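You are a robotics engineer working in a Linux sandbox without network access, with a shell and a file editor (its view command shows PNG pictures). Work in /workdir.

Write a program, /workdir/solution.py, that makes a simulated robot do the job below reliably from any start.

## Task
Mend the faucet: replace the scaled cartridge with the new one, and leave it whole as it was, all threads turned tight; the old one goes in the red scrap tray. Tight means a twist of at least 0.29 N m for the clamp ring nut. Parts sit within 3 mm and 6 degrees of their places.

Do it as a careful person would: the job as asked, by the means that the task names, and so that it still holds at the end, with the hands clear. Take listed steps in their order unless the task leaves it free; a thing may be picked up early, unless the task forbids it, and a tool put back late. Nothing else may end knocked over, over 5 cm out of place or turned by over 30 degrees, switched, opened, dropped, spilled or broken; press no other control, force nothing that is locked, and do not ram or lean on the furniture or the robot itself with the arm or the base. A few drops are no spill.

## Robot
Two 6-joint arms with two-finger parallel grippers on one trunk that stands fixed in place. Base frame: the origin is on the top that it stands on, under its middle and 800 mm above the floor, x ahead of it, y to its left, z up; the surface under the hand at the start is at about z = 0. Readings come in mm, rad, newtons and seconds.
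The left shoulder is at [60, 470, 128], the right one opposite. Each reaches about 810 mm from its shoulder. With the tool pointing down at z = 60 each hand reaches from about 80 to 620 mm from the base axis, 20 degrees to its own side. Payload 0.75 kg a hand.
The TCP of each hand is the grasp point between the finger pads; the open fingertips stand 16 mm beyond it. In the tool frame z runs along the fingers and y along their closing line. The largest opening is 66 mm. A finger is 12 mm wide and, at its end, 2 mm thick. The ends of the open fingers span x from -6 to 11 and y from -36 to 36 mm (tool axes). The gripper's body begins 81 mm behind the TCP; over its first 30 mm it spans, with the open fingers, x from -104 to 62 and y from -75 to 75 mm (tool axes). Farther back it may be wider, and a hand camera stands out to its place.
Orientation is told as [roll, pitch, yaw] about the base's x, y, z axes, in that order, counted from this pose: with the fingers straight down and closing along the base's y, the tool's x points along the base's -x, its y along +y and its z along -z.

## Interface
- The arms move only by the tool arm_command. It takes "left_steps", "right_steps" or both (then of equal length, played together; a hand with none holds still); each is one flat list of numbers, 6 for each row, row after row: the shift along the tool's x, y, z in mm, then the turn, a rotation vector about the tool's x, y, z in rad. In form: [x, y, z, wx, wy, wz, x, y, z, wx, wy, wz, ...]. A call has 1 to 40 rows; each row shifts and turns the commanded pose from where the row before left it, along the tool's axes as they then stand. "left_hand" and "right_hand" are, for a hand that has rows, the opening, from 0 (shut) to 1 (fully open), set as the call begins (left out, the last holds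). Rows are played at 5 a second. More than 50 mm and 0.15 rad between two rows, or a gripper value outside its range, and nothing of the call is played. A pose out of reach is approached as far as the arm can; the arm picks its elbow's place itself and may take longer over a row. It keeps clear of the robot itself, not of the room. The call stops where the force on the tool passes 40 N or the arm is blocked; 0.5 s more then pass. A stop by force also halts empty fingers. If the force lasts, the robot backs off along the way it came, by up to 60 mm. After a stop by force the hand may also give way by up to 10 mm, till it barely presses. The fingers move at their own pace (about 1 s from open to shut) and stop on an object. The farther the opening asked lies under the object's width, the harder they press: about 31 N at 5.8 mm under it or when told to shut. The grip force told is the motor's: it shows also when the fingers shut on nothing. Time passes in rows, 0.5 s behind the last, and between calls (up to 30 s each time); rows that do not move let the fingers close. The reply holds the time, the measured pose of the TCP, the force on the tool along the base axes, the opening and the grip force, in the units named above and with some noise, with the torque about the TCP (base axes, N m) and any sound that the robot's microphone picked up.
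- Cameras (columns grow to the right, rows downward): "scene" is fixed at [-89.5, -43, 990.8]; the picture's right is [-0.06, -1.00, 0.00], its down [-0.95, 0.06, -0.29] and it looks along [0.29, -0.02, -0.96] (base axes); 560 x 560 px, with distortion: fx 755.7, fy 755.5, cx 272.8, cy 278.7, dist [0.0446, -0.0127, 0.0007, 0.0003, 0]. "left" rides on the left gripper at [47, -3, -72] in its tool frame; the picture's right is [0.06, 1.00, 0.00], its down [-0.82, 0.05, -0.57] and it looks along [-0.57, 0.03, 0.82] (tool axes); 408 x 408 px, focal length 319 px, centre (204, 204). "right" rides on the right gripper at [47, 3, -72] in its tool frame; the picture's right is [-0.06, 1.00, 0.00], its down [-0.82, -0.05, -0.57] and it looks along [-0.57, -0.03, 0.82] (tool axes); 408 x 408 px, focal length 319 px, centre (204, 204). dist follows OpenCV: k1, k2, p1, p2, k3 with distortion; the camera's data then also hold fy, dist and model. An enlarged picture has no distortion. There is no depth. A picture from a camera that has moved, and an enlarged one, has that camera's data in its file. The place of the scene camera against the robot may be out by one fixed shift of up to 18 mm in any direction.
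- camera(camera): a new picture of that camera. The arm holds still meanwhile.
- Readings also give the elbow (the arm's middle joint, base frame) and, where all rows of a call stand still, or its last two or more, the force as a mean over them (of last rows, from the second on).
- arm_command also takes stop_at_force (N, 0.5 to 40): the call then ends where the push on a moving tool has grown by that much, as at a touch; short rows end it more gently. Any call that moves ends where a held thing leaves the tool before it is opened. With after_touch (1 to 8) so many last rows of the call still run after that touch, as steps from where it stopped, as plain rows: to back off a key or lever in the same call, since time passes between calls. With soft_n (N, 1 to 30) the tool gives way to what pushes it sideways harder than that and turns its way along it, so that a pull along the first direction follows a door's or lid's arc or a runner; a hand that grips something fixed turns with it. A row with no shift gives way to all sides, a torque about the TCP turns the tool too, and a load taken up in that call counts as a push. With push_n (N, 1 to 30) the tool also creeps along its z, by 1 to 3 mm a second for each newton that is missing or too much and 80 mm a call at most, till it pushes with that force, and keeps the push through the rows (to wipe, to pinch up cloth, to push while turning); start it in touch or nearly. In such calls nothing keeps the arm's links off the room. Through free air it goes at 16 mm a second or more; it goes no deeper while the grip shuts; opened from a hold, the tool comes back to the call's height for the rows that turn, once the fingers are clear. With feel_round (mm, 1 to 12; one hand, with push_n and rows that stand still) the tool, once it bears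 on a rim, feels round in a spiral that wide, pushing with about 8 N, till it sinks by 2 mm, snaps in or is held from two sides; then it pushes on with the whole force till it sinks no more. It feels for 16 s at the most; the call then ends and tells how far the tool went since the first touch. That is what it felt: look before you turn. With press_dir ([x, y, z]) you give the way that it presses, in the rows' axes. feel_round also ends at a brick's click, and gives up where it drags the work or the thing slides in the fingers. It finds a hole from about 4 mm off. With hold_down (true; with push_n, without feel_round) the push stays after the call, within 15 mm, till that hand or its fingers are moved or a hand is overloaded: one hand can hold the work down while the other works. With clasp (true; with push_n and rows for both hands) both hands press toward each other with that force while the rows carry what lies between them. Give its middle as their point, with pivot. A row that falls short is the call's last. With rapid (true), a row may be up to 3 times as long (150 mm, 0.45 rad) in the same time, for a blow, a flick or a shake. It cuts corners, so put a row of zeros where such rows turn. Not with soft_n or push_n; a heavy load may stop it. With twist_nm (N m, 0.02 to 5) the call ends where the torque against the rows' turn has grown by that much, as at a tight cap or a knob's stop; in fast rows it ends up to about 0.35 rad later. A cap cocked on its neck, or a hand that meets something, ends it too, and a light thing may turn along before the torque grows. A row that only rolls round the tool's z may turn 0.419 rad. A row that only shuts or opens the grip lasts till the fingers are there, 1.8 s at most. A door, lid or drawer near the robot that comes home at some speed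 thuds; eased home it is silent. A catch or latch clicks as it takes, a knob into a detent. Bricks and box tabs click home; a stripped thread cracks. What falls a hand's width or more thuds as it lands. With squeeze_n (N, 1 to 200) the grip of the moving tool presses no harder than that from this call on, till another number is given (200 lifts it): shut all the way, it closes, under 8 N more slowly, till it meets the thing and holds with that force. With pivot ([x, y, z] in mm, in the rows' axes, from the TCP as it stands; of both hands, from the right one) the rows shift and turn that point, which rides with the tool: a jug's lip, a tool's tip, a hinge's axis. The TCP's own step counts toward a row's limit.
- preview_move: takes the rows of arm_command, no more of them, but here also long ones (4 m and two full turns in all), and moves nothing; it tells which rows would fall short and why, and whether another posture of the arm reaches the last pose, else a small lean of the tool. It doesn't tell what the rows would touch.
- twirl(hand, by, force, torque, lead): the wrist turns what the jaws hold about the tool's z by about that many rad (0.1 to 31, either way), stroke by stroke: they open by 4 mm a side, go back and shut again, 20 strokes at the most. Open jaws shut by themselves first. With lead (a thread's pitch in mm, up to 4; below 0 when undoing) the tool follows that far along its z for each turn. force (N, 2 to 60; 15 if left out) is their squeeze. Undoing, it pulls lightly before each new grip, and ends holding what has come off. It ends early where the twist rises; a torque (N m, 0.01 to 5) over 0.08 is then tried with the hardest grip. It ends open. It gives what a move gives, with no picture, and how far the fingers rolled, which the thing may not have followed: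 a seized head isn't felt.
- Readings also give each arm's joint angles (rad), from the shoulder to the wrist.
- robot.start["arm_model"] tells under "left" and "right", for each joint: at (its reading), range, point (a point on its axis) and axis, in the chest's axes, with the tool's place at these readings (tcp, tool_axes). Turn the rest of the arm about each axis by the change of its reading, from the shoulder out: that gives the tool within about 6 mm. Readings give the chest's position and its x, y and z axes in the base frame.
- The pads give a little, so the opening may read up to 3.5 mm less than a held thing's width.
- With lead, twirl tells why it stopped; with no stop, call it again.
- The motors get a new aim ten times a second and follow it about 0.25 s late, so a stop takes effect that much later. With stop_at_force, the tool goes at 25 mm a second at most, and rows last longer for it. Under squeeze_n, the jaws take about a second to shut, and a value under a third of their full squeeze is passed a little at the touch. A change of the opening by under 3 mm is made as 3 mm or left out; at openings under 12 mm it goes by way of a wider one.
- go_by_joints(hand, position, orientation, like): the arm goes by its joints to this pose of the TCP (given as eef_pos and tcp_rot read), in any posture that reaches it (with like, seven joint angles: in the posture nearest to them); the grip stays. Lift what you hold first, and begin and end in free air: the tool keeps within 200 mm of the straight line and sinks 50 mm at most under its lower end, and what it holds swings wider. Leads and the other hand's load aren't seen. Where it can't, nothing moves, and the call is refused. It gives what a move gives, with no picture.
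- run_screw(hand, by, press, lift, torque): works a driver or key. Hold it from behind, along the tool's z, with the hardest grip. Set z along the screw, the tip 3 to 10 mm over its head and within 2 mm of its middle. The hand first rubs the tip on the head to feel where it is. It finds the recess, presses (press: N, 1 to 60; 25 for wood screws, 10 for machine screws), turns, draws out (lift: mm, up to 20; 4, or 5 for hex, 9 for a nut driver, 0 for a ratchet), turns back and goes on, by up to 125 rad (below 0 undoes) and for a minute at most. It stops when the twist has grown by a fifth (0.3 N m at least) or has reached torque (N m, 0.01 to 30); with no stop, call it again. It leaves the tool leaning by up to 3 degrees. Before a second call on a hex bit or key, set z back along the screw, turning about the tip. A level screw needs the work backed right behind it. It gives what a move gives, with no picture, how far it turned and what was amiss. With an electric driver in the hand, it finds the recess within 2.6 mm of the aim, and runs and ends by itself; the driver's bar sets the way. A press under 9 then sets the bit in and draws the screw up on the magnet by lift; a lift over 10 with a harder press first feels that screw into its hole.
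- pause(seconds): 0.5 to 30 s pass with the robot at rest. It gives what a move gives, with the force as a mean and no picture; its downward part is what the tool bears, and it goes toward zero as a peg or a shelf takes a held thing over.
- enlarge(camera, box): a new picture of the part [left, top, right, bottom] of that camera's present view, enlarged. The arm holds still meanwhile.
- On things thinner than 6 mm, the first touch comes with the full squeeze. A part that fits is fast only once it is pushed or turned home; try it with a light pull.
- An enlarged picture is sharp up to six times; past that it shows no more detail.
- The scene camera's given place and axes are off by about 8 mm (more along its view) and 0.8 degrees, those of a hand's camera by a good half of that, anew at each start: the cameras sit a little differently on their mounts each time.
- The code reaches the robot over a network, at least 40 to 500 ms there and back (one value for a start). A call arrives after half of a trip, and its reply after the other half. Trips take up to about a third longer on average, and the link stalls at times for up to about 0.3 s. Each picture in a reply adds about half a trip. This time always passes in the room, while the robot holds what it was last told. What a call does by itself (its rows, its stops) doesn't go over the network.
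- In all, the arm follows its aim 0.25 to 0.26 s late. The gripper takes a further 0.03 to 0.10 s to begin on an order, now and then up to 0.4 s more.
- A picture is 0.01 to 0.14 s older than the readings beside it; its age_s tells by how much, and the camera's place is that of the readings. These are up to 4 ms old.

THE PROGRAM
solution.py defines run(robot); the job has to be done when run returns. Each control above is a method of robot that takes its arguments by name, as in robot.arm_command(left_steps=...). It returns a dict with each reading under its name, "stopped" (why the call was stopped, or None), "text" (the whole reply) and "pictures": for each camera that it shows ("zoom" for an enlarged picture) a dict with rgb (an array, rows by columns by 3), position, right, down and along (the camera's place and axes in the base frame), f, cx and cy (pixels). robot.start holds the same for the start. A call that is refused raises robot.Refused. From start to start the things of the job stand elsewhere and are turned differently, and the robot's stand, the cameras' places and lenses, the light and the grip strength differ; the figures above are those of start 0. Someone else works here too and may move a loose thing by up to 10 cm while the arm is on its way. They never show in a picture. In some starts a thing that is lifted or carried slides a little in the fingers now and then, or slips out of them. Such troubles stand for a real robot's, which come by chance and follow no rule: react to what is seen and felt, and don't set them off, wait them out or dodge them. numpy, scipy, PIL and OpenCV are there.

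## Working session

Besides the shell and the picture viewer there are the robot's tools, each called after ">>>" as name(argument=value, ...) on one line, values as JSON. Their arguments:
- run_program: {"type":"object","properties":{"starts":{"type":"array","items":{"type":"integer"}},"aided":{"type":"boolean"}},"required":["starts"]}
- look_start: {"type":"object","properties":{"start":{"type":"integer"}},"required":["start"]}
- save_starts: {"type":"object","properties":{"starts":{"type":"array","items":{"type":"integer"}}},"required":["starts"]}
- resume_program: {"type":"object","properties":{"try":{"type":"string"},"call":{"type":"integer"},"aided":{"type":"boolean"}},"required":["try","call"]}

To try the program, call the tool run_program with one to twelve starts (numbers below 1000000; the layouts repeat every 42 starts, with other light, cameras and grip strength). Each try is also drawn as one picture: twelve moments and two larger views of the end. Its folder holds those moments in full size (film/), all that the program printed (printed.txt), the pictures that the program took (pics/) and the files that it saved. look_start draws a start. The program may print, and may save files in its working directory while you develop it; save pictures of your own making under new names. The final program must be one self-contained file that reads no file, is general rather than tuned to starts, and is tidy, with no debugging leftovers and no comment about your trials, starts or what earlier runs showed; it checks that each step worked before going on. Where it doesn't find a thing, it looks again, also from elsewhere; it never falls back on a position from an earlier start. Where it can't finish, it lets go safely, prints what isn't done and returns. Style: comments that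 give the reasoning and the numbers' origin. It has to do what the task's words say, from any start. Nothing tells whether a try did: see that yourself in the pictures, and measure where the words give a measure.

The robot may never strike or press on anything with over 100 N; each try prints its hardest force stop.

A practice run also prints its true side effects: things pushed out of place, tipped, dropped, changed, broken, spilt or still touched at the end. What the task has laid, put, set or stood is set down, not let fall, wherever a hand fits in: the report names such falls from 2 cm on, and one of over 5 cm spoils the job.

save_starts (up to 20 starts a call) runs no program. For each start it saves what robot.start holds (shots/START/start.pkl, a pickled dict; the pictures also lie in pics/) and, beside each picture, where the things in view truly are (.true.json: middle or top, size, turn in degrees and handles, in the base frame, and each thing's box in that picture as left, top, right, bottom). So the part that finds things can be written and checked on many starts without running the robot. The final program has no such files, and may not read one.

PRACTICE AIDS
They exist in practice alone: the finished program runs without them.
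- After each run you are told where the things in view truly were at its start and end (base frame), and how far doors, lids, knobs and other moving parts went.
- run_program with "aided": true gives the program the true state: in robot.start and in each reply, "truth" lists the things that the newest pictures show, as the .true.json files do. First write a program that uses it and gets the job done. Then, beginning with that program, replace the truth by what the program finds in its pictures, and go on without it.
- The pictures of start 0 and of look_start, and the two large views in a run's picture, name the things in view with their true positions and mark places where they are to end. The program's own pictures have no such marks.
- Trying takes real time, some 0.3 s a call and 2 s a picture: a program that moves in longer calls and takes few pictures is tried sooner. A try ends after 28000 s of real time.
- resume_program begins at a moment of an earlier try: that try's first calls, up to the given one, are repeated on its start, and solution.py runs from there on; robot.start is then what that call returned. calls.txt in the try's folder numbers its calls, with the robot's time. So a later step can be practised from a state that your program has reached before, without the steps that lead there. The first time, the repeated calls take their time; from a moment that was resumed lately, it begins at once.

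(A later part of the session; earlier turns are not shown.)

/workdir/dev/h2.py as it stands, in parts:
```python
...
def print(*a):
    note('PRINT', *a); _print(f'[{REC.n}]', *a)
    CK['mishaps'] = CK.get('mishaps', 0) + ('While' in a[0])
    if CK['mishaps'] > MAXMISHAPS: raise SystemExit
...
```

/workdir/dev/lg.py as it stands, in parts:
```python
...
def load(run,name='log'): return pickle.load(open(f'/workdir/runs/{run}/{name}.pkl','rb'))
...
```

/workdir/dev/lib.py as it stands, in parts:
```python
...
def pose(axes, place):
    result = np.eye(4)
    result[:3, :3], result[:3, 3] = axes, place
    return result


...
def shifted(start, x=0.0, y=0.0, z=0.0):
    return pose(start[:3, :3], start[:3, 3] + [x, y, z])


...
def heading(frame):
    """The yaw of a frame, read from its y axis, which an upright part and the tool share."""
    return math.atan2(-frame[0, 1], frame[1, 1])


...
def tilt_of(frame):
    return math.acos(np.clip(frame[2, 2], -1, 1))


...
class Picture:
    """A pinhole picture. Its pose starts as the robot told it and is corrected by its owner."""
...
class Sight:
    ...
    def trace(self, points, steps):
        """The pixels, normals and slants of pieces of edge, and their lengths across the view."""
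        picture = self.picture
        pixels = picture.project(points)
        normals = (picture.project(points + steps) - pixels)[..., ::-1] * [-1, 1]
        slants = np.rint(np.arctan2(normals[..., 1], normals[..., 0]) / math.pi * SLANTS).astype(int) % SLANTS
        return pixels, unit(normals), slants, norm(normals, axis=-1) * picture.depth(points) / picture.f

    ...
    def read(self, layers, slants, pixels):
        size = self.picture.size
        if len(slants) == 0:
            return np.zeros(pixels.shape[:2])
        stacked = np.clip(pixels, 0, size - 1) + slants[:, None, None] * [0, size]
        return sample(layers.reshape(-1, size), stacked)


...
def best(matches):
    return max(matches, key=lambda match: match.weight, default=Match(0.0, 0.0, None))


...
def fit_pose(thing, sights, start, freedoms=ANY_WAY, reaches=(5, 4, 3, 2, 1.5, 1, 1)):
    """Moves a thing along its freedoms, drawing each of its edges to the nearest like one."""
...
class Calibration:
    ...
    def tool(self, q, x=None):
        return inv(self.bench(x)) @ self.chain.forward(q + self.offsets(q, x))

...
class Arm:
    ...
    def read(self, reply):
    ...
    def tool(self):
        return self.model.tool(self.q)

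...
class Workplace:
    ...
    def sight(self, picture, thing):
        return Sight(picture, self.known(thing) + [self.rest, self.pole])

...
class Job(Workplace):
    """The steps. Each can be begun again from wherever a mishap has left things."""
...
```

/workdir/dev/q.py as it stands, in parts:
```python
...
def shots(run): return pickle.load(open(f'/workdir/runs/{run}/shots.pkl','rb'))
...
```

>>> run_program(starts=[1001,1002,1003,1004,1005,1006,1007,1008,1009,1010,1011,1012])

```text
start 1001: the program ran to its end; ended at 818 s after 423 calls; force stops 0; side effects: none; picture: runs/035_start1001/film.png
truly, at the start (base frame, mm): new cartridge middle [288.0, 38.0, 46.0], turned 113.0 degrees; dome cover middle [200.0, 0.0, 102.0], turned -90.0 degrees; faucet handle middle [200.0, -34.0, 136.0], turned -90.0 degrees; scrap top [300.0, -230.0, 13.0], turned -90.0 degrees; red scrap tray middle [300.0, -230.0, 23.0], turned -90.0 degrees; faucet leaflet middle [483.0, -10.0, 133.0], turned -90.0 degrees; new toilet roll middle [510.0, -320.0, 57.0], turned 0.0 degrees; check stamp middle [400.0, -410.0, 35.0], turned -90.0 degrees; faucet body middle [200.0, -28.0, 52.0], turned -90.0 degrees; blue work board middle [240.0, -10.0, 13.0], turned -90.0 degrees; measuring jug middle [470.0, 320.0, 73.0], turned 140.0 degrees; cleaning check card middle [230.0, -490.0, 0.0], turned -88.0 degrees; glass cleaner spray middle [500.0, 465.0, 135.0], turned 0.0 degrees
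truly, at the end (base frame, mm): clamp ring nut middle [200.0, 0.0, 98.0], turned -57.0 degrees; dome cover middle [200.0, 0.0, 102.0], turned -89.0 degrees; faucet handle middle [200.0, -34.0, 136.0], turned -90.0 degrees; scaled cartridge middle [302.0, -229.0, 50.0], turned -90.0 degrees; scrap top [300.0, -230.0, 13.0], turned -90.0 degrees; cleaning check card middle [230.0, -490.0, 0.0], turned -88.0 degrees; check stamp middle [400.0, -410.0, 35.0], turned -90.0 degrees; glass cleaner spray middle [500.0, 465.0, 135.0], turned 0.0 degrees; measuring jug middle [470.0, 320.0, 73.0], turned 140.0 degrees; red scrap tray middle [300.0, -230.0, 23.0], turned -90.0 degrees; new toilet roll middle [510.0, -320.0, 57.0], turned 0.0 degrees
truly, parts that move: ink pad lid turns from 0 (shut) to 180 (open) degrees: 180 at the start, 180 to 180 on the way, 180 at the end
The nut is tight: 0.38 N m after 3.0 turns.
The faucet is mended.

start 1002: the program ran to its end; ended at 885 s after 421 calls; force stops 0; side effects: none; picture: runs/035_start1002/film.png
truly, at the start (base frame, mm): new cartridge middle [279.0, 251.0, 46.0], turned -40.0 degrees; dome cover middle [250.0, 50.0, 102.0], turned -90.0 degrees; faucet handle middle [250.0, 16.0, 136.0], turned -90.0 degrees; scrap top [350.0, -180.0, 13.0], turned -90.0 degrees; faucet body middle [250.0, 22.0, 52.0], turned -90.0 degrees; red scrap tray middle [350.0, -180.0, 23.0], turned -90.0 degrees; blue work board middle [290.0, 40.0, 13.0], turned -90.0 degrees; faucet leaflet middle [533.0, 40.0, 133.0], turned -90.0 degrees; new toilet roll middle [560.0, -270.0, 57.0], turned 0.0 degrees; check stamp middle [450.0, -360.0, 35.0], turned -90.0 degrees; measuring jug middle [520.0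, 370.0, 73.0], turned 140.0 degrees
truly, at the end (base frame, mm): new cartridge middle [251.0, 49.0, 98.0], turned -90.0 degrees; clamp ring nut middle [250.0, 50.0, 98.0], turned -161.0 degrees; dome cover middle [250.0, 50.0, 102.0], turned -90.0 degrees; faucet handle middle [250.0, 17.0, 136.0], turned -90.0 degrees; scaled cartridge middle [351.0, -180.0, 50.0], turned -89.0 degrees; scrap top [350.0, -180.0, 13.0], turned -90.0 degrees; glass cleaner spray trigger middle [513.0, 515.0, 225.0], turned to -0.0 degrees (shut 0.0, open 20.0); cleaning check card middle [280.0, -440.0, 0.0], turned -88.0 degrees; mug middle [350.0, 570.0, 48.0], turned 0.0 degrees; bathroom cleaner spray trigger middle [473.0, 635.0, 225.0], turned to -0.0 degrees (shut 0.0, open 20.0); check stamp middle [450.0, -360.0, 35.0], turned -90.0 degrees; measuring jug middle [520.0, 370.0, 73.0], turned 140.0 degrees; ink pad middle [464.0, -525.0, 7.0], turned 0.0 degrees; glass cleaner spray middle [550.0, 515.0, 135.0], turned 0.0 degrees; red scrap tray middle [350.0, -180.0, 23.0], turned -90.0 degrees; bathroom cleaner spray middle [510.0, 635.0, 135.0], turned 0.0 degrees
truly, parts that move: glass cleaner spray trigger turns from 0 (shut) to 20 (open) degrees: -0 at the start, -0 to -0 on the way, -0 at the end; bathroom cleaner spray trigger turns from 0 (shut) to 20 (open) degrees: -0 at the start, -0 to -0 on the way, -0 at the end; wall soap dispenser push pad slides from 0 (shut) to 12 (open) mm: -0 at the start, -0 to -0 on the way, -0 at the end; ink pad lid turns from 0 (shut) to 180 (open) degrees: 180 at the start, 180 to 180 on the way, 180 at the end; second drawer unit drawer slides from 0 (shut) to 535 (open) mm: 0 at the start, 0 to 0 on the way, 0 at the end
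The nut is tight: 0.43 N m after 3.1 turns.
The faucet is mended.

start 1003: the program ran to its end; ended at 811 s after 443 calls; force stops 0; side effects: none; picture: runs/035_start1003/film.png
truly, at the start (base frame, mm): new cartridge middle [169.0, 167.0, 46.0], turned -165.0 degrees; dome cover middle [200.0, 50.0, 102.0], turned -90.0 degrees; faucet handle middle [200.0, 16.0, 136.0], turned -90.0 degrees; scrap top [300.0, -180.0, 13.0], turned -90.0 degrees; faucet body middle [200.0, 22.0, 52.0], turned -90.0 degrees; blue work board middle [240.0, 40.0, 13.0], turned -90.0 degrees; red scrap tray middle [300.0, -180.0, 23.0], turned -90.0 degrees; faucet leaflet middle [483.0, 40.0, 133.0], turned -90.0 degrees; measuring jug middle [470.0, 370.0, 73.0], turned 140.0 degrees; new toilet roll middle [510.0, -270.0, 57.0], turned 0.0 degrees; check stamp middle [400.0, -360.0, 35.0], turned -90.0 degrees
truly, at the end (base frame, mm): new cartridge middle [200.0, 48.0, 98.0], turned -90.0 degrees; clamp ring nut middle [200.0, 50.0, 98.0], turned -77.0 degrees; dome cover middle [200.0, 50.0, 102.0], turned -85.0 degrees; faucet handle middle [200.0, 16.0, 136.0], turned -90.0 degrees; scaled cartridge middle [303.0, -178.0, 50.0], turned -91.0 degrees; scrap top [300.0, -180.0, 13.0], turned -90.0 degrees; cleaning check card middle [230.0, -440.0, 0.0], turned -88.0 degrees; check stamp middle [400.0, -360.0, 35.0], turned -90.0 degrees; ink pad middle [414.0, -525.0, 7.0], turned 0.0 degrees; night light middle [575.0, -460.0, 163.0], turned -90.0 degrees; red scrap tray middle [300.0, -180.0, 23.0], turned -90.0 degrees; ink pad lid middle [485.0, -525.0, 2.0], turned to 180.0 degrees (shut 0.0, open 180.0); new toilet roll middle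 [510.0, -270.0, 57.0], turned 0.0 degrees
truly, parts that move: ink pad lid turns from 0 (shut) to 180 (open) degrees: 180 at the start, 180 to 180 on the way, 180 at the end
The nut is tight: 0.45 N m after 3.1 turns.
The faucet is mended.

start 1004: the program ran to its end; ended at 778 s after 411 calls; force stops 0; side effects: none; picture: runs/035_start1004/film.png
truly, at the start (base frame, mm): new cartridge middle [254.0, 340.0, 46.0], turned 47.0 degrees; dome cover middle [250.0, 100.0, 102.0], turned -90.0 degrees; faucet handle middle [250.0, 66.0, 136.0], turned -90.0 degrees; scrap top [350.0, -130.0, 13.0], turned -90.0 degrees; faucet body middle [250.0, 72.0, 52.0], turned -90.0 degrees; red scrap tray middle [350.0, -130.0, 23.0], turned -90.0 degrees; blue work board middle [290.0, 90.0, 13.0], turned -90.0 degrees; faucet leaflet middle [533.0, 90.0, 133.0], turned -90.0 degrees; measuring jug middle [520.0, 420.0, 73.0], turned 140.0 degrees; new toilet roll middle [560.0, -220.0, 57.0], turned 0.0 degrees; cleaning check card middle [280.0, -390.0, 0.0], turned -88.0 degrees; mug middle [350.0, 620.0, 48.0], turned 0.0 degrees
truly, at the end (base frame, mm): new cartridge middle [251.0, 99.0, 98.0], turned -90.0 degrees; clamp ring nut middle [250.0, 100.0, 98.0], turned -59.0 degrees; dome cover middle [250.0, 100.0, 102.0], turned -85.0 degrees; faucet handle middle [250.0, 67.0, 136.0], turned -90.0 degrees; scaled cartridge middle [354.0, -127.0, 50.0], turned -91.0 degrees; scrap top [350.0, -130.0, 13.0], turned -90.0 degrees; cleaning check card middle [280.0, -390.0, 0.0], turned -88.0 degrees; check stamp middle [450.0, -310.0, 35.0], turned -90.0 degrees; ink pad middle [464.0, -475.0, 7.0], turned 0.0 degrees; measuring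 jug middle [520.0, 420.0, 73.0], turned 140.0 degrees; ink pad lid middle [535.0, -475.0, 2.0], turned to 180.0 degrees (shut 0.0, open 180.0); red scrap tray middle [350.0, -130.0, 23.0], turned -90.0 degrees; new toilet roll middle [560.0, -220.0, 57.0], turned 0.0 degrees; faucet body middle [250.0, 72.0, 52.0], turned -90.0 degrees; blue work board middle [290.0, 90.0, 13.0], turned -90.0 degrees
truly, parts that move: ink pad lid turns from 0 (shut) to 180 (open) degrees: 180 at the start, 180 to 180 on the way, 180 at the end; glass cleaner spray trigger turns from 0 (shut) to 20 (open) degrees: -0 at the start, -0 to -0 on the way, -0 at the end; bathroom cleaner spray trigger turns from 0 (shut) to 20 (open) degrees: -0 at the start, -0 to -0 on the way, -0 at the end
The nut is tight: 0.38 N m after 3.1 turns.
The faucet is mended.

start 1005: the program ran to its end; ended at 827 s after 416 calls; force stops 0; side effects: none; picture: runs/035_start1005/film.png
truly, at the start (base frame, mm): new cartridge middle [136.0, 163.0, 46.0], turned -12.0 degrees; dome cover middle [200.0, 50.0, 102.0], turned -90.0 degrees; faucet handle middle [200.0, 16.0, 136.0], turned -90.0 degrees; scrap top [300.0, -180.0, 13.0], turned -90.0 degrees; red scrap tray middle [300.0, -180.0, 23.0], turned -90.0 degrees; faucet leaflet middle [483.0, 40.0, 133.0], turned -90.0 degrees; faucet body middle [200.0, 22.0, 52.0], turned -90.0 degrees; blue work board middle [240.0, 40.0, 13.0], turned -90.0 degrees; new toilet roll middle [510.0, -270.0, 57.0], turned 0.0 degrees; measuring jug middle [470.0, 370.0, 73.0], turned 140.0 degrees; check stamp middle [400.0, -360.0, 35.0], turned -90.0 degrees; glass cleaner spray trigger middle [463.0, 515.0, 225.0], turned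 to -0.0 degrees (shut 0.0, open 20.0); glass cleaner spray middle [500.0, 515.0, 135.0], turned 0.0 degrees; cleaning check card middle [230.0, -440.0, 0.0], turned -88.0 degrees
truly, at the end (base frame, mm): new cartridge middle [200.0, 49.0, 98.0], turned -90.0 degrees; clamp ring nut middle [200.0, 51.0, 98.0], turned -69.0 degrees; dome cover middle [200.0, 51.0, 102.0], turned -88.0 degrees; faucet handle middle [200.0, 17.0, 136.0], turned -90.0 degrees; scaled cartridge middle [302.0, -178.0, 50.0], turned -90.0 degrees; scrap top [300.0, -179.0, 13.0], turned -90.0 degrees; glass cleaner spray trigger middle [463.0, 515.0, 225.0], turned to -0.0 degrees (shut 0.0, open 20.0); cleaning check card middle [230.0, -440.0, 0.0], turned -88.0 degrees; check stamp middle [400.0, -360.0, 35.0], turned -90.0 degrees; measuring jug middle [470.0, 370.0, 73.0], turned 140.0 degrees; glass cleaner spray middle [500.0, 515.0, 135.0], turned 0.0 degrees; ink pad middle [414.0, -525.0, 7.0], turned 0.0 degrees; bathroom cleaner spray middle [460.0, 635.0, 135.0], turned 0.0 degrees; red scrap tray middle [300.0, -179.0, 23.0], turned -90.0 degrees; new toilet roll middle [510.0, -270.0, 57.0], turned 0.0 degrees
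truly, parts that move: glass cleaner spray trigger turns from 0 (shut) to 20 (open) degrees: -0 at the start, -0 to -0 on the way, -0 at the end; ink pad lid turns from 0 (shut) to 180 (open) degrees: 180 at the start, 180 to 180 on the way, 180 at the end
The nut is tight: 0.44 N m after 3.1 turns.
The faucet is mended.

start 1006: the program ran to its end; ended at 774 s after 418 calls; force stops 0; side effects: none; picture: runs/035_start1006/film.png
truly, at the start (base frame, mm): new cartridge middle [257.0, 72.0, 46.0], turned 24.0 degrees; dome cover middle [250.0, -50.0, 102.0], turned -90.0 degrees; faucet handle middle [250.0, -84.0, 136.0], turned -90.0 degrees; scrap top [350.0, -280.0, 13.0], turned -90.0 degrees; red scrap tray middle [350.0, -280.0, 23.0], turned -90.0 degrees; faucet body middle [250.0, -78.0, 52.0], turned -90.0 degrees; blue work board middle [290.0, -60.0, 13.0], turned -90.0 degrees; new toilet roll middle [560.0, -370.0, 57.0], turned 0.0 degrees; check stamp middle [450.0, -460.0, 35.0], turned -90.0 degrees; faucet leaflet middle [536.0, -60.0, 133.0], turned -91.0 degrees; cleaning check card middle [280.0, -540.0, 0.0], turned -88.0 degrees; measuring jug middle [520.0, 270.0, 73.0], turned 140.0 degrees; night light middle [625.0, -560.0, 163.0], turned -90.0 degrees; ink pad middle [464.0, -625.0, 7.0], turned 0.0 degrees
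truly, at the end (base frame, mm): new cartridge middle [251.0, -51.0, 98.0], turned -91.0 degrees; clamp ring nut middle [250.0, -50.0, 98.0], turned -83.0 degrees; dome cover middle [250.0, -50.0, 102.0], turned -92.0 degrees; faucet handle middle [250.0, -83.0, 136.0], turned -91.0 degrees; scaled cartridge middle [352.0, -276.0, 50.0], turned -90.0 degrees; scrap top [351.0, -280.0, 13.0], turned -90.0 degrees; cleaning check card middle [280.0, -540.0, 0.0], turned -88.0 degrees; check stamp middle [450.0, -460.0, 35.0], turned -90.0 degrees; red scrap tray middle [351.0, -280.0, 23.0], turned -90.0 degrees; measuring jug middle [520.0, 270.0, 73.0], turned 140.0 degrees; new toilet roll middle [560.0, -370.0, 57.0], turned 0.0 degrees; ink pad middle [464.0, -625.0, 7.0], turned 0.0 degrees; night light middle [625.0, -560.0, 163.0], turned -90.0 degrees; faucet body middle [250.0, -78.0, 52.0], turned -90.0 degrees; ink pad lid middle [535.0, -625.0, 2.0], turned to 180.0 degrees (shut 0.0, open 180.0)
truly, parts that move: ink pad lid turns from 0 (shut) to 180 (open) degrees: 180 at the start, 180 to 180 on the way, 180 at the end
The nut is tight: 0.47 N m after 3.1 turns.
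The faucet is mended.

start 1007: the program ran to its end; ended at 805 s after 431 calls; force stops 0; side effects: none; picture: runs/035_start1007/film.png
truly, at the start (base frame, mm): new cartridge middle [301.0, 211.0, 46.0], turned -98.0 degrees; dome cover middle [250.0, 0.0, 102.0], turned -90.0 degrees; faucet handle middle [250.0, -34.0, 136.0], turned -90.0 degrees; scrap top [350.0, -230.0, 13.0], turned -90.0 degrees; red scrap tray middle [350.0, -230.0, 23.0], turned -90.0 degrees; faucet body middle [250.0, -28.0, 52.0], turned -90.0 degrees; faucet leaflet middle [533.0, -10.0, 133.0], turned -90.0 degrees; blue work board middle [290.0, -10.0, 13.0], turned -90.0 degrees; measuring jug middle [520.0, 320.0, 73.0], turned 140.0 degrees; new toilet roll middle [560.0, -320.0, 57.0], turned 0.0 degrees; cleaning check card middle [280.0, -490.0, 0.0], turned -88.0 degrees
truly, at the end (base frame, mm): new cartridge middle [249.0, -1.0, 98.0], turned -90.0 degrees; clamp ring nut middle [250.0, 0.0, 98.0], turned -81.0 degrees; dome cover middle [250.0, 0.0, 102.0], turned -89.0 degrees; faucet handle middle [249.0, -33.0, 136.0], turned -91.0 degrees; scaled cartridge middle [351.0, -230.0, 50.0], turned -90.0 degrees; scrap top [350.0, -230.0, 13.0], turned -90.0 degrees; cleaning check card middle [280.0, -490.0, 0.0], turned -88.0 degrees; check stamp middle [450.0, -410.0, 35.0], turned -90.0 degrees; red scrap tray middle [350.0, -230.0, 23.0], turned -90.0 degrees; measuring jug middle [520.0, 320.0, 73.0], turned 140.0 degrees; ink pad middle [464.0, -575.0, 7.0], turned 0.0 degrees; new toilet roll middle [560.0, -320.0, 57.0], turned 0.0 degrees
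truly, parts that move: ink pad lid turns from 0 (shut) to 180 (open) degrees: 180 at the start, 180 to 180 on the way, 180 at the end
The nut is tight: 0.38 N m after 3.1 turns.
The faucet is mended.

start 1008: the program ran to its end; ended at 988 s after 502 calls; force stops 0; side effects: none; picture: runs/035_start1008/film.png
truly, at the start (base frame, mm): new cartridge middle [44.0, 85.0, 17.0], turned 93.0 degrees; dome cover middle [200.0, 0.0, 102.0], turned -90.0 degrees; faucet handle middle [200.0, -34.0, 136.0], turned -90.0 degrees; scrap top [300.0, -230.0, 13.0], turned -90.0 degrees; faucet body middle [200.0, -28.0, 52.0], turned -90.0 degrees; faucet leaflet middle [483.0, -10.0, 133.0], turned -90.0 degrees; blue work board middle [240.0, -10.0, 13.0], turned -90.0 degrees; red scrap tray middle [300.0, -230.0, 23.0], turned -90.0 degrees; new toilet roll middle [510.0, -320.0, 57.0], turned 0.0 degrees; check stamp middle [400.0, -410.0, 35.0], turned -90.0 degrees; measuring jug middle [470.0, 320.0, 73.0], turned 140.0 degrees; cleaning check card middle [230.0, -490.0, 0.0], turned -88.0 degrees
truly, at the end (base frame, mm): clamp ring nut middle [200.0, 1.0, 98.0], turned -151.0 degrees; dome cover middle [200.0, 1.0, 102.0], turned -93.0 degrees; faucet handle middle [199.0, -33.0, 136.0], turned -91.0 degrees; scaled cartridge middle [301.0, -226.0, 50.0], turned -90.0 degrees; scrap top [300.0, -229.0, 13.0], turned -90.0 degrees; cleaning check card middle [230.0, -490.0, 0.0], turned -88.0 degrees; check stamp middle [400.0, -410.0, 35.0], turned -90.0 degrees; glass cleaner spray middle [500.0, 465.0, 135.0], turned 0.0 degrees; measuring jug middle [470.0, 320.0, 73.0], turned 140.0 degrees; red scrap tray middle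 [300.0, -229.0, 23.0], turned -90.0 degrees; ink pad middle [414.0, -575.0, 7.0], turned 0.0 degrees; new toilet roll middle [510.0, -320.0, 57.0], turned 0.0 degrees
truly, parts that move: ink pad lid turns from 0 (shut) to 180 (open) degrees: 180 at the start, 180 to 180 on the way, 180 at the end
The nut is tight: 0.40 N m after 3.1 turns.
The faucet is mended.

start 1009: the program ran to its end; ended at 891 s after 438 calls; force stops 0; side effects: none; picture: runs/035_start1009/film.png
truly, at the start (base frame, mm): new cartridge middle [154.0, 287.0, 46.0], turned 20.0 degrees; dome cover middle [200.0, 50.0, 102.0], turned -90.0 degrees; faucet handle middle [200.0, 16.0, 136.0], turned -90.0 degrees; scrap top [300.0, -180.0, 13.0], turned -90.0 degrees; faucet body middle [200.0, 22.0, 52.0], turned -90.0 degrees; blue work board middle [240.0, 40.0, 13.0], turned -90.0 degrees; red scrap tray middle [300.0, -180.0, 23.0], turned -90.0 degrees; faucet leaflet middle [483.0, 40.0, 133.0], turned -90.0 degrees; measuring jug middle [470.0, 370.0, 73.0], turned 140.0 degrees; glass cleaner spray trigger middle [463.0, 515.0, 225.0], turned to -0.0 degrees (shut 0.0, open 20.0); new toilet roll middle [510.0, -270.0, 57.0], turned 0.0 degrees; check stamp middle [400.0, -360.0, 35.0], turned -90.0 degrees; glass cleaner spray middle [500.0, 515.0, 135.0], turned 0.0 degrees; box of nitrile gloves middle [500.0, 250.0, 643.0], turned -90.0 degrees; tissue box middle [500.0, -20.0, 646.0], turned -90.0 degrees; mug middle [300.0, 570.0, 48.0], turned 0.0 degrees
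truly, at the end (base frame, mm): new cartridge middle [200.0, 49.0, 98.0], turned -90.0 degrees; clamp ring nut middle [200.0, 50.0, 98.0], turned -87.0 degrees; dome cover middle [200.0, 50.0, 102.0], turned -91.0 degrees; faucet handle middle [199.0, 17.0, 136.0], turned -92.0 degrees; scaled cartridge middle [303.0, -179.0, 50.0], turned -90.0 degrees; scrap top [300.0, -180.0, 13.0], turned -90.0 degrees; glass cleaner spray trigger middle [463.0, 515.0, 225.0], turned to -0.0 degrees (shut 0.0, open 20.0); mug middle [300.0, 570.0, 48.0], turned 0.0 degrees; cleaning check card middle [230.0, -440.0, 0.0], turned -88.0 degrees; check stamp middle [400.0, -360.0, 35.0], turned -90.0 degrees; measuring jug middle [470.0, 370.0, 73.0], turned 140.0 degrees; glass cleaner spray middle [500.0, 515.0, 135.0], turned 0.0 degrees; ink pad middle [414.0, -525.0, 7.0], turned 0.0 degrees; bathroom cleaner spray middle [460.0, 635.0, 135.0], turned 0.0 degrees; red scrap tray middle [300.0, -180.0, 23.0], turned -90.0 degrees; ink pad lid middle [485.0, -525.0, 2.0], turned to 180.0 degrees (shut 0.0, open 180.0)
truly, parts that move: glass cleaner spray trigger turns from 0 (shut) to 20 (open) degrees: -0 at the start, -0 to -0 on the way, -0 at the end; bathroom cleaner spray trigger turns from 0 (shut) to 20 (open) degrees: -0 at the start, -0 to -0 on the way, -0 at the end; wall soap dispenser push pad slides from 0 (shut) to 12 (open) mm: -0 at the start, -0 to -0 on the way, -0 at the end; ink pad lid turns from 0 (shut) to 180 (open) degrees: 180 at the start, 180 to 180 on the way, 180 at the end
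The nut is tight: 0.41 N m after 3.1 turns.
The faucet is mended.

start 1010: the program ran to its end; ended at 911 s after 430 calls; force stops 0; side effects: none; picture: runs/035_start1010/film.png
truly, at the start (base frame, mm): new cartridge middle [238.0, 282.0, 46.0], turned 109.0 degrees; dome cover middle [200.0, 50.0, 102.0], turned -90.0 degrees; faucet handle middle [200.0, 16.0, 136.0], turned -90.0 degrees; scrap top [300.0, -180.0, 13.0], turned -90.0 degrees; faucet body middle [200.0, 22.0, 52.0], turned -90.0 degrees; blue work board middle [240.0, 40.0, 13.0], turned -90.0 degrees; red scrap tray middle [300.0, -180.0, 23.0], turned -90.0 degrees; faucet leaflet middle [483.0, 40.0, 133.0], turned -90.0 degrees; measuring jug middle [470.0, 370.0, 73.0], turned 140.0 degrees; new toilet roll middle [510.0, -270.0, 57.0], turned 0.0 degrees; check stamp middle [400.0, -360.0, 35.0], turned -90.0 degrees
truly, at the end (base frame, mm): new cartridge middle [200.0, 49.0, 98.0], turned -91.0 degrees; clamp ring nut middle [200.0, 51.0, 98.0], turned -83.0 degrees; dome cover middle [200.0, 51.0, 102.0], turned -91.0 degrees; faucet handle middle [200.0, 17.0, 136.0], turned -91.0 degrees; scaled cartridge middle [300.0, -178.0, 50.0], turned -90.0 degrees; scrap top [300.0, -179.0, 13.0], turned -90.0 degrees; cleaning check card middle [230.0, -440.0, 0.0], turned -88.0 degrees; check stamp middle [400.0, -360.0, 35.0], turned -90.0 degrees; measuring jug middle [470.0, 370.0, 73.0], turned 140.0 degrees; ink pad middle [414.0, -525.0, 7.0], turned 0.0 degrees; night light middle [575.0, -460.0, 163.0], turned -90.0 degrees; red scrap tray middle [300.0, -179.0, 23.0], turned -90.0 degrees; ink pad lid middle [485.0, -525.0, 2.0], turned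 to 180.0 degrees (shut 0.0, open 180.0); new toilet roll middle [510.0, -270.0, 57.0], turned 0.0 degrees
truly, parts that move: ink pad lid turns from 0 (shut) to 180 (open) degrees: 180 at the start, 180 to 180 on the way, 180 at the end
The nut is tight: 0.49 N m after 3.1 turns.
The faucet is mended.

start 1011: the program ran to its end; ended at 787 s after 439 calls; force stops 0; side effects: none; picture: runs/035_start1011/film.png
truly, at the start (base frame, mm): new cartridge middle [278.0, 223.0, 46.0], turned 90.0 degrees; dome cover middle [200.0, 50.0, 102.0], turned -90.0 degrees; faucet handle middle [200.0, 16.0, 136.0], turned -90.0 degrees; scrap top [300.0, -180.0, 13.0], turned -90.0 degrees; red scrap tray middle [300.0, -180.0, 23.0], turned -90.0 degrees; faucet leaflet middle [483.0, 40.0, 133.0], turned -90.0 degrees; faucet body middle [200.0, 22.0, 52.0], turned -90.0 degrees; blue work board middle [240.0, 40.0, 13.0], turned -90.0 degrees; new toilet roll middle [510.0, -270.0, 57.0], turned 0.0 degrees; measuring jug middle [470.0, 370.0, 73.0], turned 140.0 degrees; glass cleaner spray middle [500.0, 515.0, 135.0], turned 0.0 degrees; cleaning check card middle [230.0, -440.0, 0.0], turned -88.0 degrees; mug middle [300.0, 570.0, 48.0], turned 0.0 degrees
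truly, at the end (base frame, mm): new cartridge middle [201.0, 49.0, 98.0], turned -91.0 degrees; clamp ring nut middle [200.0, 50.0, 98.0], turned -68.0 degrees; dome cover middle [200.0, 50.0, 102.0], turned -89.0 degrees; faucet handle middle [200.0, 17.0, 136.0], turned -91.0 degrees; scaled cartridge middle [301.0, -177.0, 50.0], turned -90.0 degrees; scrap top [300.0, -180.0, 13.0], turned -90.0 degrees; mug middle [300.0, 570.0, 48.0], turned 0.0 degrees; cleaning check card middle [230.0, -440.0, 0.0], turned -88.0 degrees; check stamp middle [400.0, -360.0, 35.0], turned -90.0 degrees; measuring jug middle [470.0, 370.0, 73.0], turned 140.0 degrees; glass cleaner spray middle [500.0, 515.0, 135.0], turned 0.0 degrees; ink pad middle [414.0, -525.0, 7.0], turned 0.0 degrees; bathroom cleaner spray middle [460.0, 635.0, 135.0], turned 0.0 degrees; red scrap tray middle [300.0, -180.0, 23.0], turned -90.0 degrees; new toilet roll middle [510.0, -270.0, 57.0], turned 0.0 degrees; sponge middle [270.0, 770.0, 16.0]
truly, parts that move: ink pad lid turns from 0 (shut) to 180 (open) degrees: 180 at the start, 180 to 180 on the way, 180 at the end
The nut is tight: 0.44 N m after 3.1 turns.
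The faucet is mended.

start 1012: the program ran to its end; ended at 979 s after 492 calls; force stops 0; side effects: none; picture: runs/035_start1012/film.png
truly, at the start (base frame, mm): new cartridge middle [137.0, 108.0, 46.0], turned 108.0 degrees; dome cover middle [200.0, 0.0, 102.0], turned -90.0 degrees; faucet handle middle [200.0, -34.0, 136.0], turned -90.0 degrees; scrap top [300.0, -230.0, 13.0], turned -90.0 degrees; red scrap tray middle [300.0, -230.0, 23.0], turned -90.0 degrees; faucet leaflet middle [483.0, -10.0, 133.0], turned -90.0 degrees; faucet body middle [200.0, -28.0, 52.0], turned -90.0 degrees; blue work board middle [240.0, -10.0, 13.0], turned -90.0 degrees; measuring jug middle [470.0, 320.0, 73.0], turned 140.0 degrees; new toilet roll middle [510.0, -320.0, 57.0], turned 0.0 degrees; check stamp middle [400.0, -410.0, 35.0], turned -90.0 degrees; cleaning check card middle [230.0, -490.0, 0.0], turned -88.0 degrees
truly, at the end (base frame, mm): clamp ring nut middle [200.0, 1.0, 98.0], turned -145.0 degrees; dome cover middle [200.0, 1.0, 102.0], turned -87.0 degrees; faucet handle middle [197.0, -33.0, 136.0], turned -94.0 degrees; scaled cartridge middle [302.0, -227.0, 50.0], turned -91.0 degrees; scrap top [300.0, -229.0, 13.0], turned -90.0 degrees; cleaning check card middle [230.0, -490.0, 0.0], turned -88.0 degrees; check stamp middle [400.0, -410.0, 35.0], turned -90.0 degrees; measuring jug middle [470.0, 320.0, 73.0], turned 140.0 degrees; red scrap tray middle [300.0, -229.0, 23.0], turned -90.0 degrees; ink pad middle [414.0, -575.0, 7.0], turned 0.0 degrees; night light middle [575.0, -510.0, 163.0], turned -90.0 degrees; new toilet roll middle [510.0, -320.0, 57.0], turned 0.0 degrees; ink pad lid middle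 [485.0, -575.0, 2.0], turned to 180.0 degrees (shut 0.0, open 180.0)
truly, parts that move: ink pad lid turns from 0 (shut) to 180 (open) degrees: 180 at the start, 180 to 180 on the way, 180 at the end
While trying to put on the clamp ring nut: the clamp ring nut slipped out of the fingers.
The nut is tight: 0.42 N m after 3.1 turns.
The faucet is mended.
```

```bash
cd /workdir && ls runs/035_start1012/film | tr '\n' ' ' && python3 - <<'E'
import pickle,glob,numpy as np
for run in sorted(glob.glob('runs/03[34]_*')):
    L=pickle.load(open(run+'/log.pkl','rb')); T={}
    for e in L:
        for t in e['r'].get('truth') or []: T[t['name']]=t
    tr=open(run+'/trace.txt').read().split('\n')
    i=[k for k,l in enumerate(tr) if '== put_on_handle' in l]
    if not i: continue
    g=[l for l in tr[i[0]:] if 'grasp handle' in l or 'let_go' in l or 'faucet True' in l][-3:]
    print(run[5:],{n.split()[-1]:(T[n]['centre'],T[n]['yaw'],T[n]['tilt']) for n in ('faucet handle','faucet body')})
    for l in g: print('     ',l[11:150])
E
```

```text
00_0s.png 01_37s.png 02_85s.png 03_119s.png 04_178s.png 05_256s.png 06_362s.png 07_482s.png 08_674s.png 09_790s.png 10_928s.png 11_979s.png 033_start119 {'handle': ([199.0, -33.0, 136.0], -91.0, 0), 'body': ([200.0, -28.0, 52.0], -90.0, 0)}
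      faucet True (49, 0) [-0.   0.8  0. ] b-0 t0 | true c[  0. -28.  52.] b0 t0 (mine c[ -0.1 -24.2  50. ])
      grasp handle q0.46 step [-0.   0.7  0.1  1.7 -0.   0. ] | true c[  1. -32. 167.] b-1 t0 (mine c[  1.  -31.7 164.5])
      let_go r [  0.2   3.2 142.2] y90 l1.1 w35.1 F[ 0.4  1.9 26. ] M0.0
033_start42 {'handle': ([199.0, -33.0, 136.0], -91.0, 0), 'body': ([200.0, -28.0, 52.0], -90.0, 0)}
      faucet True (39, 0) [0.4 1.1 0. ] b-0 t0 | true c[  0. -28.  52.] b0 t0 (mine c[  0.3 -23.9  50. ])
      grasp handle q0.42 step [-0.   0.1 -2.   1.4 -0.   0. ] | true c[  0. -32. 165.] b-1 t0 (mine c[  0.7 -30.6 162.4])
      let_go r [ -0.8   5.6 141.7] y90 l0.8 w35.0 F[-0.8 -2.9 24.7] M-0.02
033_start53 {'handle': ([250.0, 66.0, 136.0], -90.0, 0), 'body': ([250.0, 71.0, 52.0], -90.0, 0)}
      faucet True (50, 0) [0.6 0.7 0. ] b-0 t0 | true c[  0. -29.  52.] b0 t0 (mine c[  0.6 -24.3  50. ])
      grasp handle q0.50 step [-0.   1.7  2.7 -0.5 -0.  -0. ] | true c[  1. -30. 170.] b0 t0 (mine c[  1.4 -28.7 170.8])
      let_go l [  0.8  -4.8 140.7] y-90 l0.5 w34.8 F[ 1.8 -2.1 27.2] M-0.01
033_start57 {'handle': ([250.0, 67.0, 136.0], -90.0, 0), 'body': ([250.0, 72.0, 52.0], -90.0, 0)}
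      faucet True (54, 0) [-0.   0.4  0. ] b-0 t0 | true c[  0. -28.  52.] b0 t0 (mine c[ -0.1 -24.6  50. ])
      grasp handle q0.52 step [ 0.   0.4  0.3 -0.2  0.   0. ] | true c[  1. -32. 166.] b0 t1 (mine c[ -0.1 -31.6 166.1])
      let_go l [ -0.4  -3.4 142.9] y-90 l0.5 w35.1 F[ 0.1 -1.5 26.3] M-0.02
033_start70 {'handle': ([202.0, -34.0, 136.0], -87.0, 0), 'body': ([200.0, -29.0, 52.0], -90.0, 0)}
      faucet True (37, 0) [0.6 0.4 0. ] b-0 t0 | true c[  0. -29.  52.] b0 t0 (mine c[  0.5 -24.6  50. ])
      grasp handle q0.40 step [ 0.   0.9  0.1  1.7 -0.   0. ] | true c[  1. -31. 165.] b3 t2 (mine c[ -1.  -30.4 166. ])
      let_go l [ -0.1  -3.8 140.8] y-90 l2.1 w34.8 F[ 1.4 -7.5 29.9] M0.03
033_start82 {'handle': ([250.0, -83.0, 136.0], -91.0, 0), 'body': ([250.0, -78.0, 52.0], -90.0, 0)}
      faucet True (47, 2) [ 0.3 -0.1  0. ] b-0 t0 | true c[  0. -28.  52.] b0 t0 (mine c[  0.3 -25.1  50. ])
      grasp handle q0.45 step [-0.   0.4 -0.2 -0.  -0.   0. ] | true c[ -2. -32. 166.] b-1 t0 (mine c[ -1.3 -31.5 166.5])
      let_go r [ -0.4   2.9 143.7] y90 l0.5 w35.0 F[ 2.4  5.2 25.5] M-0.01
034_start130 {'handle': ([199.0, -33.0, 136.0], -92.0, 0), 'body': ([200.0, -28.0, 52.0], -90.0, 0)}
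      faucet True (49, 0) [0.3 0.6 0. ] b-0 t0 | true c[  0. -28.  52.] b0 t0 (mine c[  0.2 -24.4  50. ])
      grasp handle q0.45 step [-0.   0.8 -1.6  1.6  0.   0. ] | true c[  0. -32. 165.] b-1 t0 (mine c[  0.6 -31.5 163. ])
      let_go r [ -0.8   3.1 143.1] y90 l1.3 w35.0 F[ 0.5  2.9 28.3] M0.0
034_start131 {'handle': ([251.0, -34.0, 136.0], -88.0, 0), 'body': ([250.0, -29.0, 52.0], -90.0, 0)}
      faucet True (38, 0) [ 0.4 -0.1  0. ] b-0 t0 | true c[  0. -29.  52.] b0 t0 (mine c[  0.2 -25.1  50. ])
      grasp handle q0.44 step [ 0.   0.7  0.7  0.9 -0.  -0. ] | true c[  0. -33. 167.] b2 t0 (mine c[ -1.8 -32.2 166.1])
      let_go r [  0.    2.5 141. ] y90 l0.1 w34.7 F[ 1.9  5.2 27.6] M-0.02
034_start132 {'handle': ([250.0, -33.0, 136.0], -91.0, 0), 'body': ([250.0, -28.0, 52.0], -90.0, 0)}
      faucet True (42, 0) [0.1 0.9 0. ] b-0 t0 | true c[  0. -28.  52.] b0 t0 (mine c[  0.1 -24.1  50. ])
      grasp handle q0.47 step [ 0.  -0.3  0.1  1.1  0.  -0. ] | true c[ -1. -33. 166.] b0 t1 (mine c[ -1.2 -31.7 164.5])
      let_go r [ -0.    3.9 141.9] y90 l0.5 w34.9 F[ 1.3  2.6 28.8] M-0.07
034_start133 {'handle': ([249.0, -33.0, 136.0], -92.0, 0), 'body': ([250.0, -28.0, 52.0], -90.0, 0)}
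      faucet True (26, 0) [0.3 0.7 0. ] b-0 t0 | true c[  0. -28.  52.] b0 t0 (mine c[  0.3 -24.3  50. ])
      grasp handle q0.44 step [ 0.   0.4 -0.4  2.1  0.  -0. ] | true c[  0. -34. 166.] b-2 t0 (mine c[  0.7 -32.4 163.9])
      let_go r [ -0.2   4.4 143.1] y90 l1.4 w35.0 F[ 2.   6.2 29.9] M0.01
034_start134 {'handle': ([200.0, 16.0, 136.0], -91.0, 0), 'body': ([200.0, 21.0, 52.0], -90.0, 0)}
      faucet True (51, 0) [ 0.9 -0.   0. ] b-0 t0 | true c[  0. -29.  52.] b0 t0 (mine c[  0.8 -25.   50. ])
      grasp handle q0.52 step [ 0.  -0.3  0.1 -0.4  0.   0. ] | true c[  0. -33. 166.] b-1 t0 (mine c[  0.  -32.7 165.9])
      let_go l [ -0.1  -3.4 142.5] y-90 l0.4 w35.2 F[-0.1 -3.3 26.6] M0.02
034_start135 {'handle': ([250.0, 17.0, 136.0], -90.0, 0), 'body': ([250.0, 22.0, 52.0], -90.0, 0)}
      faucet True (48, 0) [0.5 0.  0. ] b-0 t0 | true c[  0. -28.  52.] b0 t0 (mine c[  0.4 -25.   50. ])
      grasp handle q0.51 step [-0.  -1.4 -1.  -0.2  0.   0. ] | true c[  0. -34. 165.] b0 t1 (mine c[ -0.  -33.2 165.4])
      let_go l [ -0.4  -2.  145.6] y-90 l0.6 w34.9 F[-1.2  2.9 20.4] M0.05
034_start71 {'handle': ([250.0, 17.0, 136.0], -90.0, 0), 'body': ([250.0, 22.0, 52.0], -90.0, 0)}
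      faucet True (43, 0) [-0.   0.6  0. ] b0 t0 | true c[  0. -28.  52.] b0 t0 (mine c[  0.  -24.4  50. ])
      grasp handle q0.51 step [ 0.  -0.7 -0.8 -0.4  0.   0. ] | true c[ -2. -34. 166.] b-1 t0 (mine c[ -2.3 -33.3 166.6])
      let_go l [ -0.3  -3.6 143.3] y-90 l0.8 w35.0 F[ 3.4 -4.8 28.6] M0.05
034_start76 {'handle': ([250.0, -84.0, 136.0], -91.0, 0), 'body': ([250.0, -79.0, 52.0], -90.0, 0)}
      faucet True (48, 0) [ 0.5 -0.7  0. ] b-0 t0 | true c[  0. -29.  52.] b0 t0 (mine c[  0.4 -25.7  50. ])
      grasp handle q0.43 step [ 0.  -0.  -0.6  0.6  0.  -0. ] | true c[  0. -36. 168.] b-1 t0 (mine c[  0.9 -34.4 166.7])
      let_go r [  0.3   2.8 141.9] y90 l0.5 w34.9 F[ 0.2  2.3 28.1] M-0.05
```

View /workdir/runs/035_start1012/film.png

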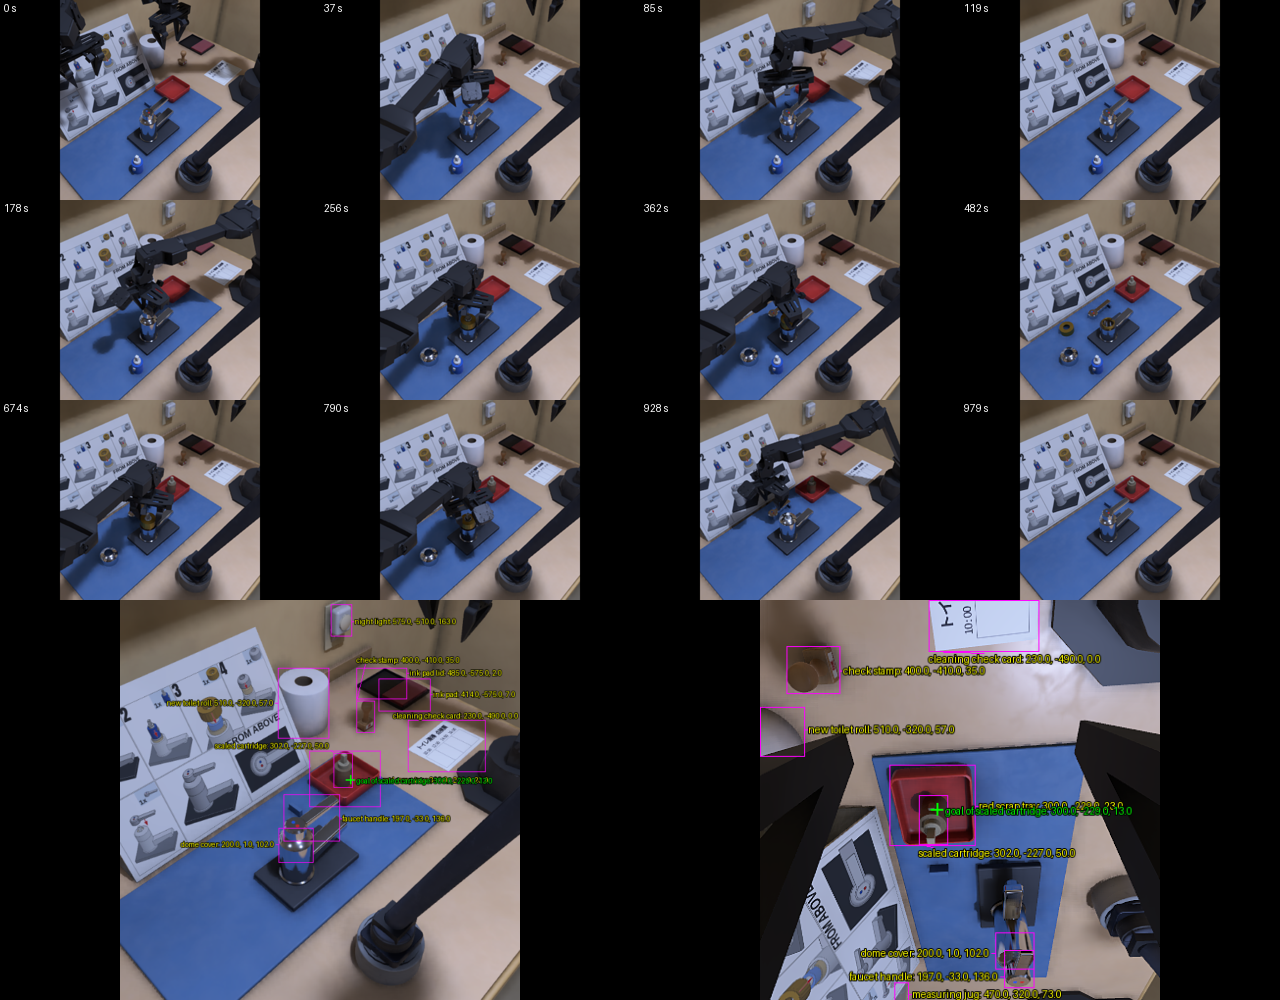

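```bash
cd /workdir/dev && export OMP_NUM_THREADS=1 && cat > hy.py <<'E'
import sys,pickle,glob; sys.path.insert(0,'/workdir/dev')
from lib import *
np.set_printoptions(precision=1,suppress=True,linewidth=200)
class Refused(Exception): pass
class R: Refused=Refused
r=R(); r.start=pickle.load(open('/workdir/shots/0/start.pkl','rb')); J=Job(r)
def load(s):
    J.pole.pose=s['pole']
    for t in J.things: t.pose,t.lost=s['things'][getattr(t,'name','faucet')]
    p=Picture(dict(rgb=s['rgb'],f=s['f'],cx=s['centre'][0]+.5,cy=s['centre'][1]+.5,right=s['cam'][:3,0],down=s['cam'][:3,1],along=s['cam'][:3,2],position=s['cam'][:3,3])); p.hidden=s['hidden']
    return p
if __name__=='__main__':
  ims=[]
  for run in sorted(glob.glob('/workdir/runs/03[34]_*')):
    S=pickle.load(open(run+'/shots.pkl','rb')); res=[]
    for s in S:
        if s['tag']!='grasp handle' or 'faucet handle' not in s['truth'] or tilt_of(s['things']['handle'][0])>.1: continue
        p=load(s); part=J.handle; tool=s['tool']; sights=[J.sight(p,part)]; x,y,z=tool[:3,:3].T
        fr=np.array([np.r_[2*x,0,0,0],np.r_[2*z,0,0,0],np.r_[0,0,0,.03*y],np.r_[0,0,0,.05*z],np.r_[.5*y,0,0,0]])
        out=[]
        for F in (fr[:3],fr[:4],fr):
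            m=best(fit_pose(part,sights,shifted(part.pose,z=rise),F) for rise in range(8,-25,-4))
            out.append(f'{heading(m.pose)*57.3:5.1f} q{m.quality:.2f} {m.pose[:2,3]-part.pose[:2,3]}')
        print(run[-8:],s['n'],'lever',round((part.pose[:3,1]@x)),'true',s['truth']['faucet handle']['yaw']+90,'|',' | '.join(out))
        if len(ims)<8 and s['n']>200: ims.append(cv2.resize(s['rgb'],(260,260),interpolation=cv2.INTER_AREA))
  cv2.imwrite('a.png',np.vstack([np.hstack(ims[:4]),np.hstack(ims[4:8])])[...,::-1])
E
python3 hy.py
```

```text
start119 65 lever -1 true 0.0 |   0.1 q0.46 [0.  1.7] |  -0.0 q0.46 [0.1 1.7] |  -0.4 q0.44 [0.1 1.3]
start119 456 lever -1 true -1.0 |  -0.2 q0.46 [-0.   0.7] |  -0.3 q0.46 [0.  0.7] |  -0.4 q0.45 [0.1 0.7]
_start42 65 lever -1 true 0.0 |   0.3 q0.43 [0.  0.7] |   0.0 q0.43 [0.2 0.6] |  -0.6 q0.43 [0.2 1.1]
_start42 473 lever -1 true -1.0 |  -0.1 q0.42 [-0.   0.1] |  -0.3 q0.42 [0.1 0.1] |  -0.7 q0.42 [ 0.1 -1.2]
_start53 63 lever 1 true 0.0 |  -0.2 q0.45 [ 0.  -0.3] |  -0.5 q0.46 [ 0.2 -0.3] |  -0.6 q0.46 [ 0.1 -0.3]
_start53 419 lever 1 true 0.0 |   0.0 q0.50 [-0.   1.7] |   0.0 q0.50 [-0.   1.7] |   0.2 q0.50 [0.1 1.7]
_start57 60 lever 1 true 0.0 |  -0.3 q0.47 [ 0.  -0.2] |  -0.4 q0.48 [ 0.1 -0. ] |  -0.3 q0.48 [ 0.1 -0.3]
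_start57 393 lever 1 true 0.0 |  -0.4 q0.52 [0.  0.4] |  -0.3 q0.52 [-0.   0.4] |   0.4 q0.53 [-0.   0.4]
_start70 66 lever -1 true 0.0 |   0.2 q0.42 [0.  1.1] |   0.1 q0.43 [0.1 1.1] |  -0.6 q0.43 [0.1 0.9]
_start70 670 lever 1 true 3.0 |  -0.2 q0.40 [0.  0.9] |  -0.0 q0.39 [-0.1  0.6] |   1.5 q0.52 [0.  0.8]
_start71 65 lever 1 true 0.0 |  -0.2 q0.45 [-0.  -0.9] |  -0.2 q0.45 [-0.  -0.9] |  -0.1 q0.45 [-0.  -0.7]
_start82 65 lever -1 true 0.0 |  -0.2 q0.43 [0.  1.8] |  -0.6 q0.44 [0.2 1.5] |  -1.0 q0.44 [0.3 0.9]
_start82 401 lever -1 true -1.0 |   0.0 q0.45 [-0.   0.4] |   0.1 q0.44 [-0.   0.8] |   0.0 q0.44 [0.  1.2]
start130 70 lever -1 true 0.0 |  -0.2 q0.44 [0.  0.6] |  -0.5 q0.44 [0.2 0.6] |  -1.0 q0.45 [0.1 1. ]
start130 618 lever -1 true -1.0 |   0.5 q0.45 [-0.   0.8] |   0.2 q0.45 [0.1 0.9] |  -0.2 q0.47 [0.1 0.8]
start131 90 lever -1 true -1.0 |   0.3 q0.42 [0.1 0.2] |   0.1 q0.42 [ 0.  -0.1] |   1.0 q0.43 [0.7 0.3]
start131 488 lever -1 true 2.0 |  -0.3 q0.44 [0.  0.7] |  -0.3 q0.44 [0.  0.7] |   0.4 q0.45 [0.  0.7]
start132 68 lever -1 true 1.0 |   0.0 q0.45 [0.  0.9] |  -0.3 q0.45 [0.2 0.7] |  -0.2 q0.45 [0.2 0.7]
start132 418 lever -1 true 0.0 |   0.3 q0.47 [ 0.  -0.3] |   0.3 q0.47 [ 0.  -0.3] |  -0.3 q0.47 [ 0.1 -0.2]
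start133 64 lever -1 true 1.0 |   0.3 q0.43 [-0.   0.4] |   0.1 q0.43 [0.1 0.4] |  -0.0 q0.43 [0.1 0.4]
start133 549 lever -1 true -2.0 |   0.1 q0.44 [0.  0.4] |  -0.1 q0.44 [0.1 0. ] |  -0.5 q0.44 [ 0.1 -0.2]
start134 63 lever 1 true 0.0 |   0.1 q0.46 [ 0.  -0.7] |   0.2 q0.46 [-0.  -0.7] |   0.8 q0.47 [ 0.  -0.8]
start134 620 lever 1 true -1.0 |  -0.4 q0.52 [ 0.  -0.3] |  -0.5 q0.52 [ 0.1 -0.3] |  -0.6 q0.53 [-0.  -0.3]
start135 63 lever 1 true 0.0 |   0.1 q0.46 [-0.  -1.3] |  -0.1 q0.46 [ 0.1 -1.2] |  -0.4 q0.47 [ 0.1 -1.1]
start135 734 lever 1 true 0.0 |  -0.3 q0.51 [-0.  -1.4] |  -0.1 q0.51 [-0.1 -1.3] |   0.2 q0.51 [-0.  -1.4]
_start71 63 lever 1 true 0.0 |  -0.0 q0.46 [-0.  -1.7] |   0.0 q0.46 [-0.  -1.7] |  -0.3 q0.47 [-0.1 -1.7]
_start71 512 lever 1 true -1.0 |  -0.2 q0.51 [ 0.  -0.7] |  -0.1 q0.52 [-0.  -0.7] |  -0.1 q0.52 [ 0.  -0.7]
_start76 64 lever -1 true 0.0 |   0.1 q0.41 [-0.  -0.4] |  -0.1 q0.41 [ 0.1 -0.5] |  -0.7 q0.42 [0.  1.4]
_start76 515 lever -1 true -1.0 |   0.0 q0.43 [ 0. -0.] |  -0.1 q0.43 [ 0.1 -0.4] |  -0.5 q0.44 [ 0.1 -1.3]
```

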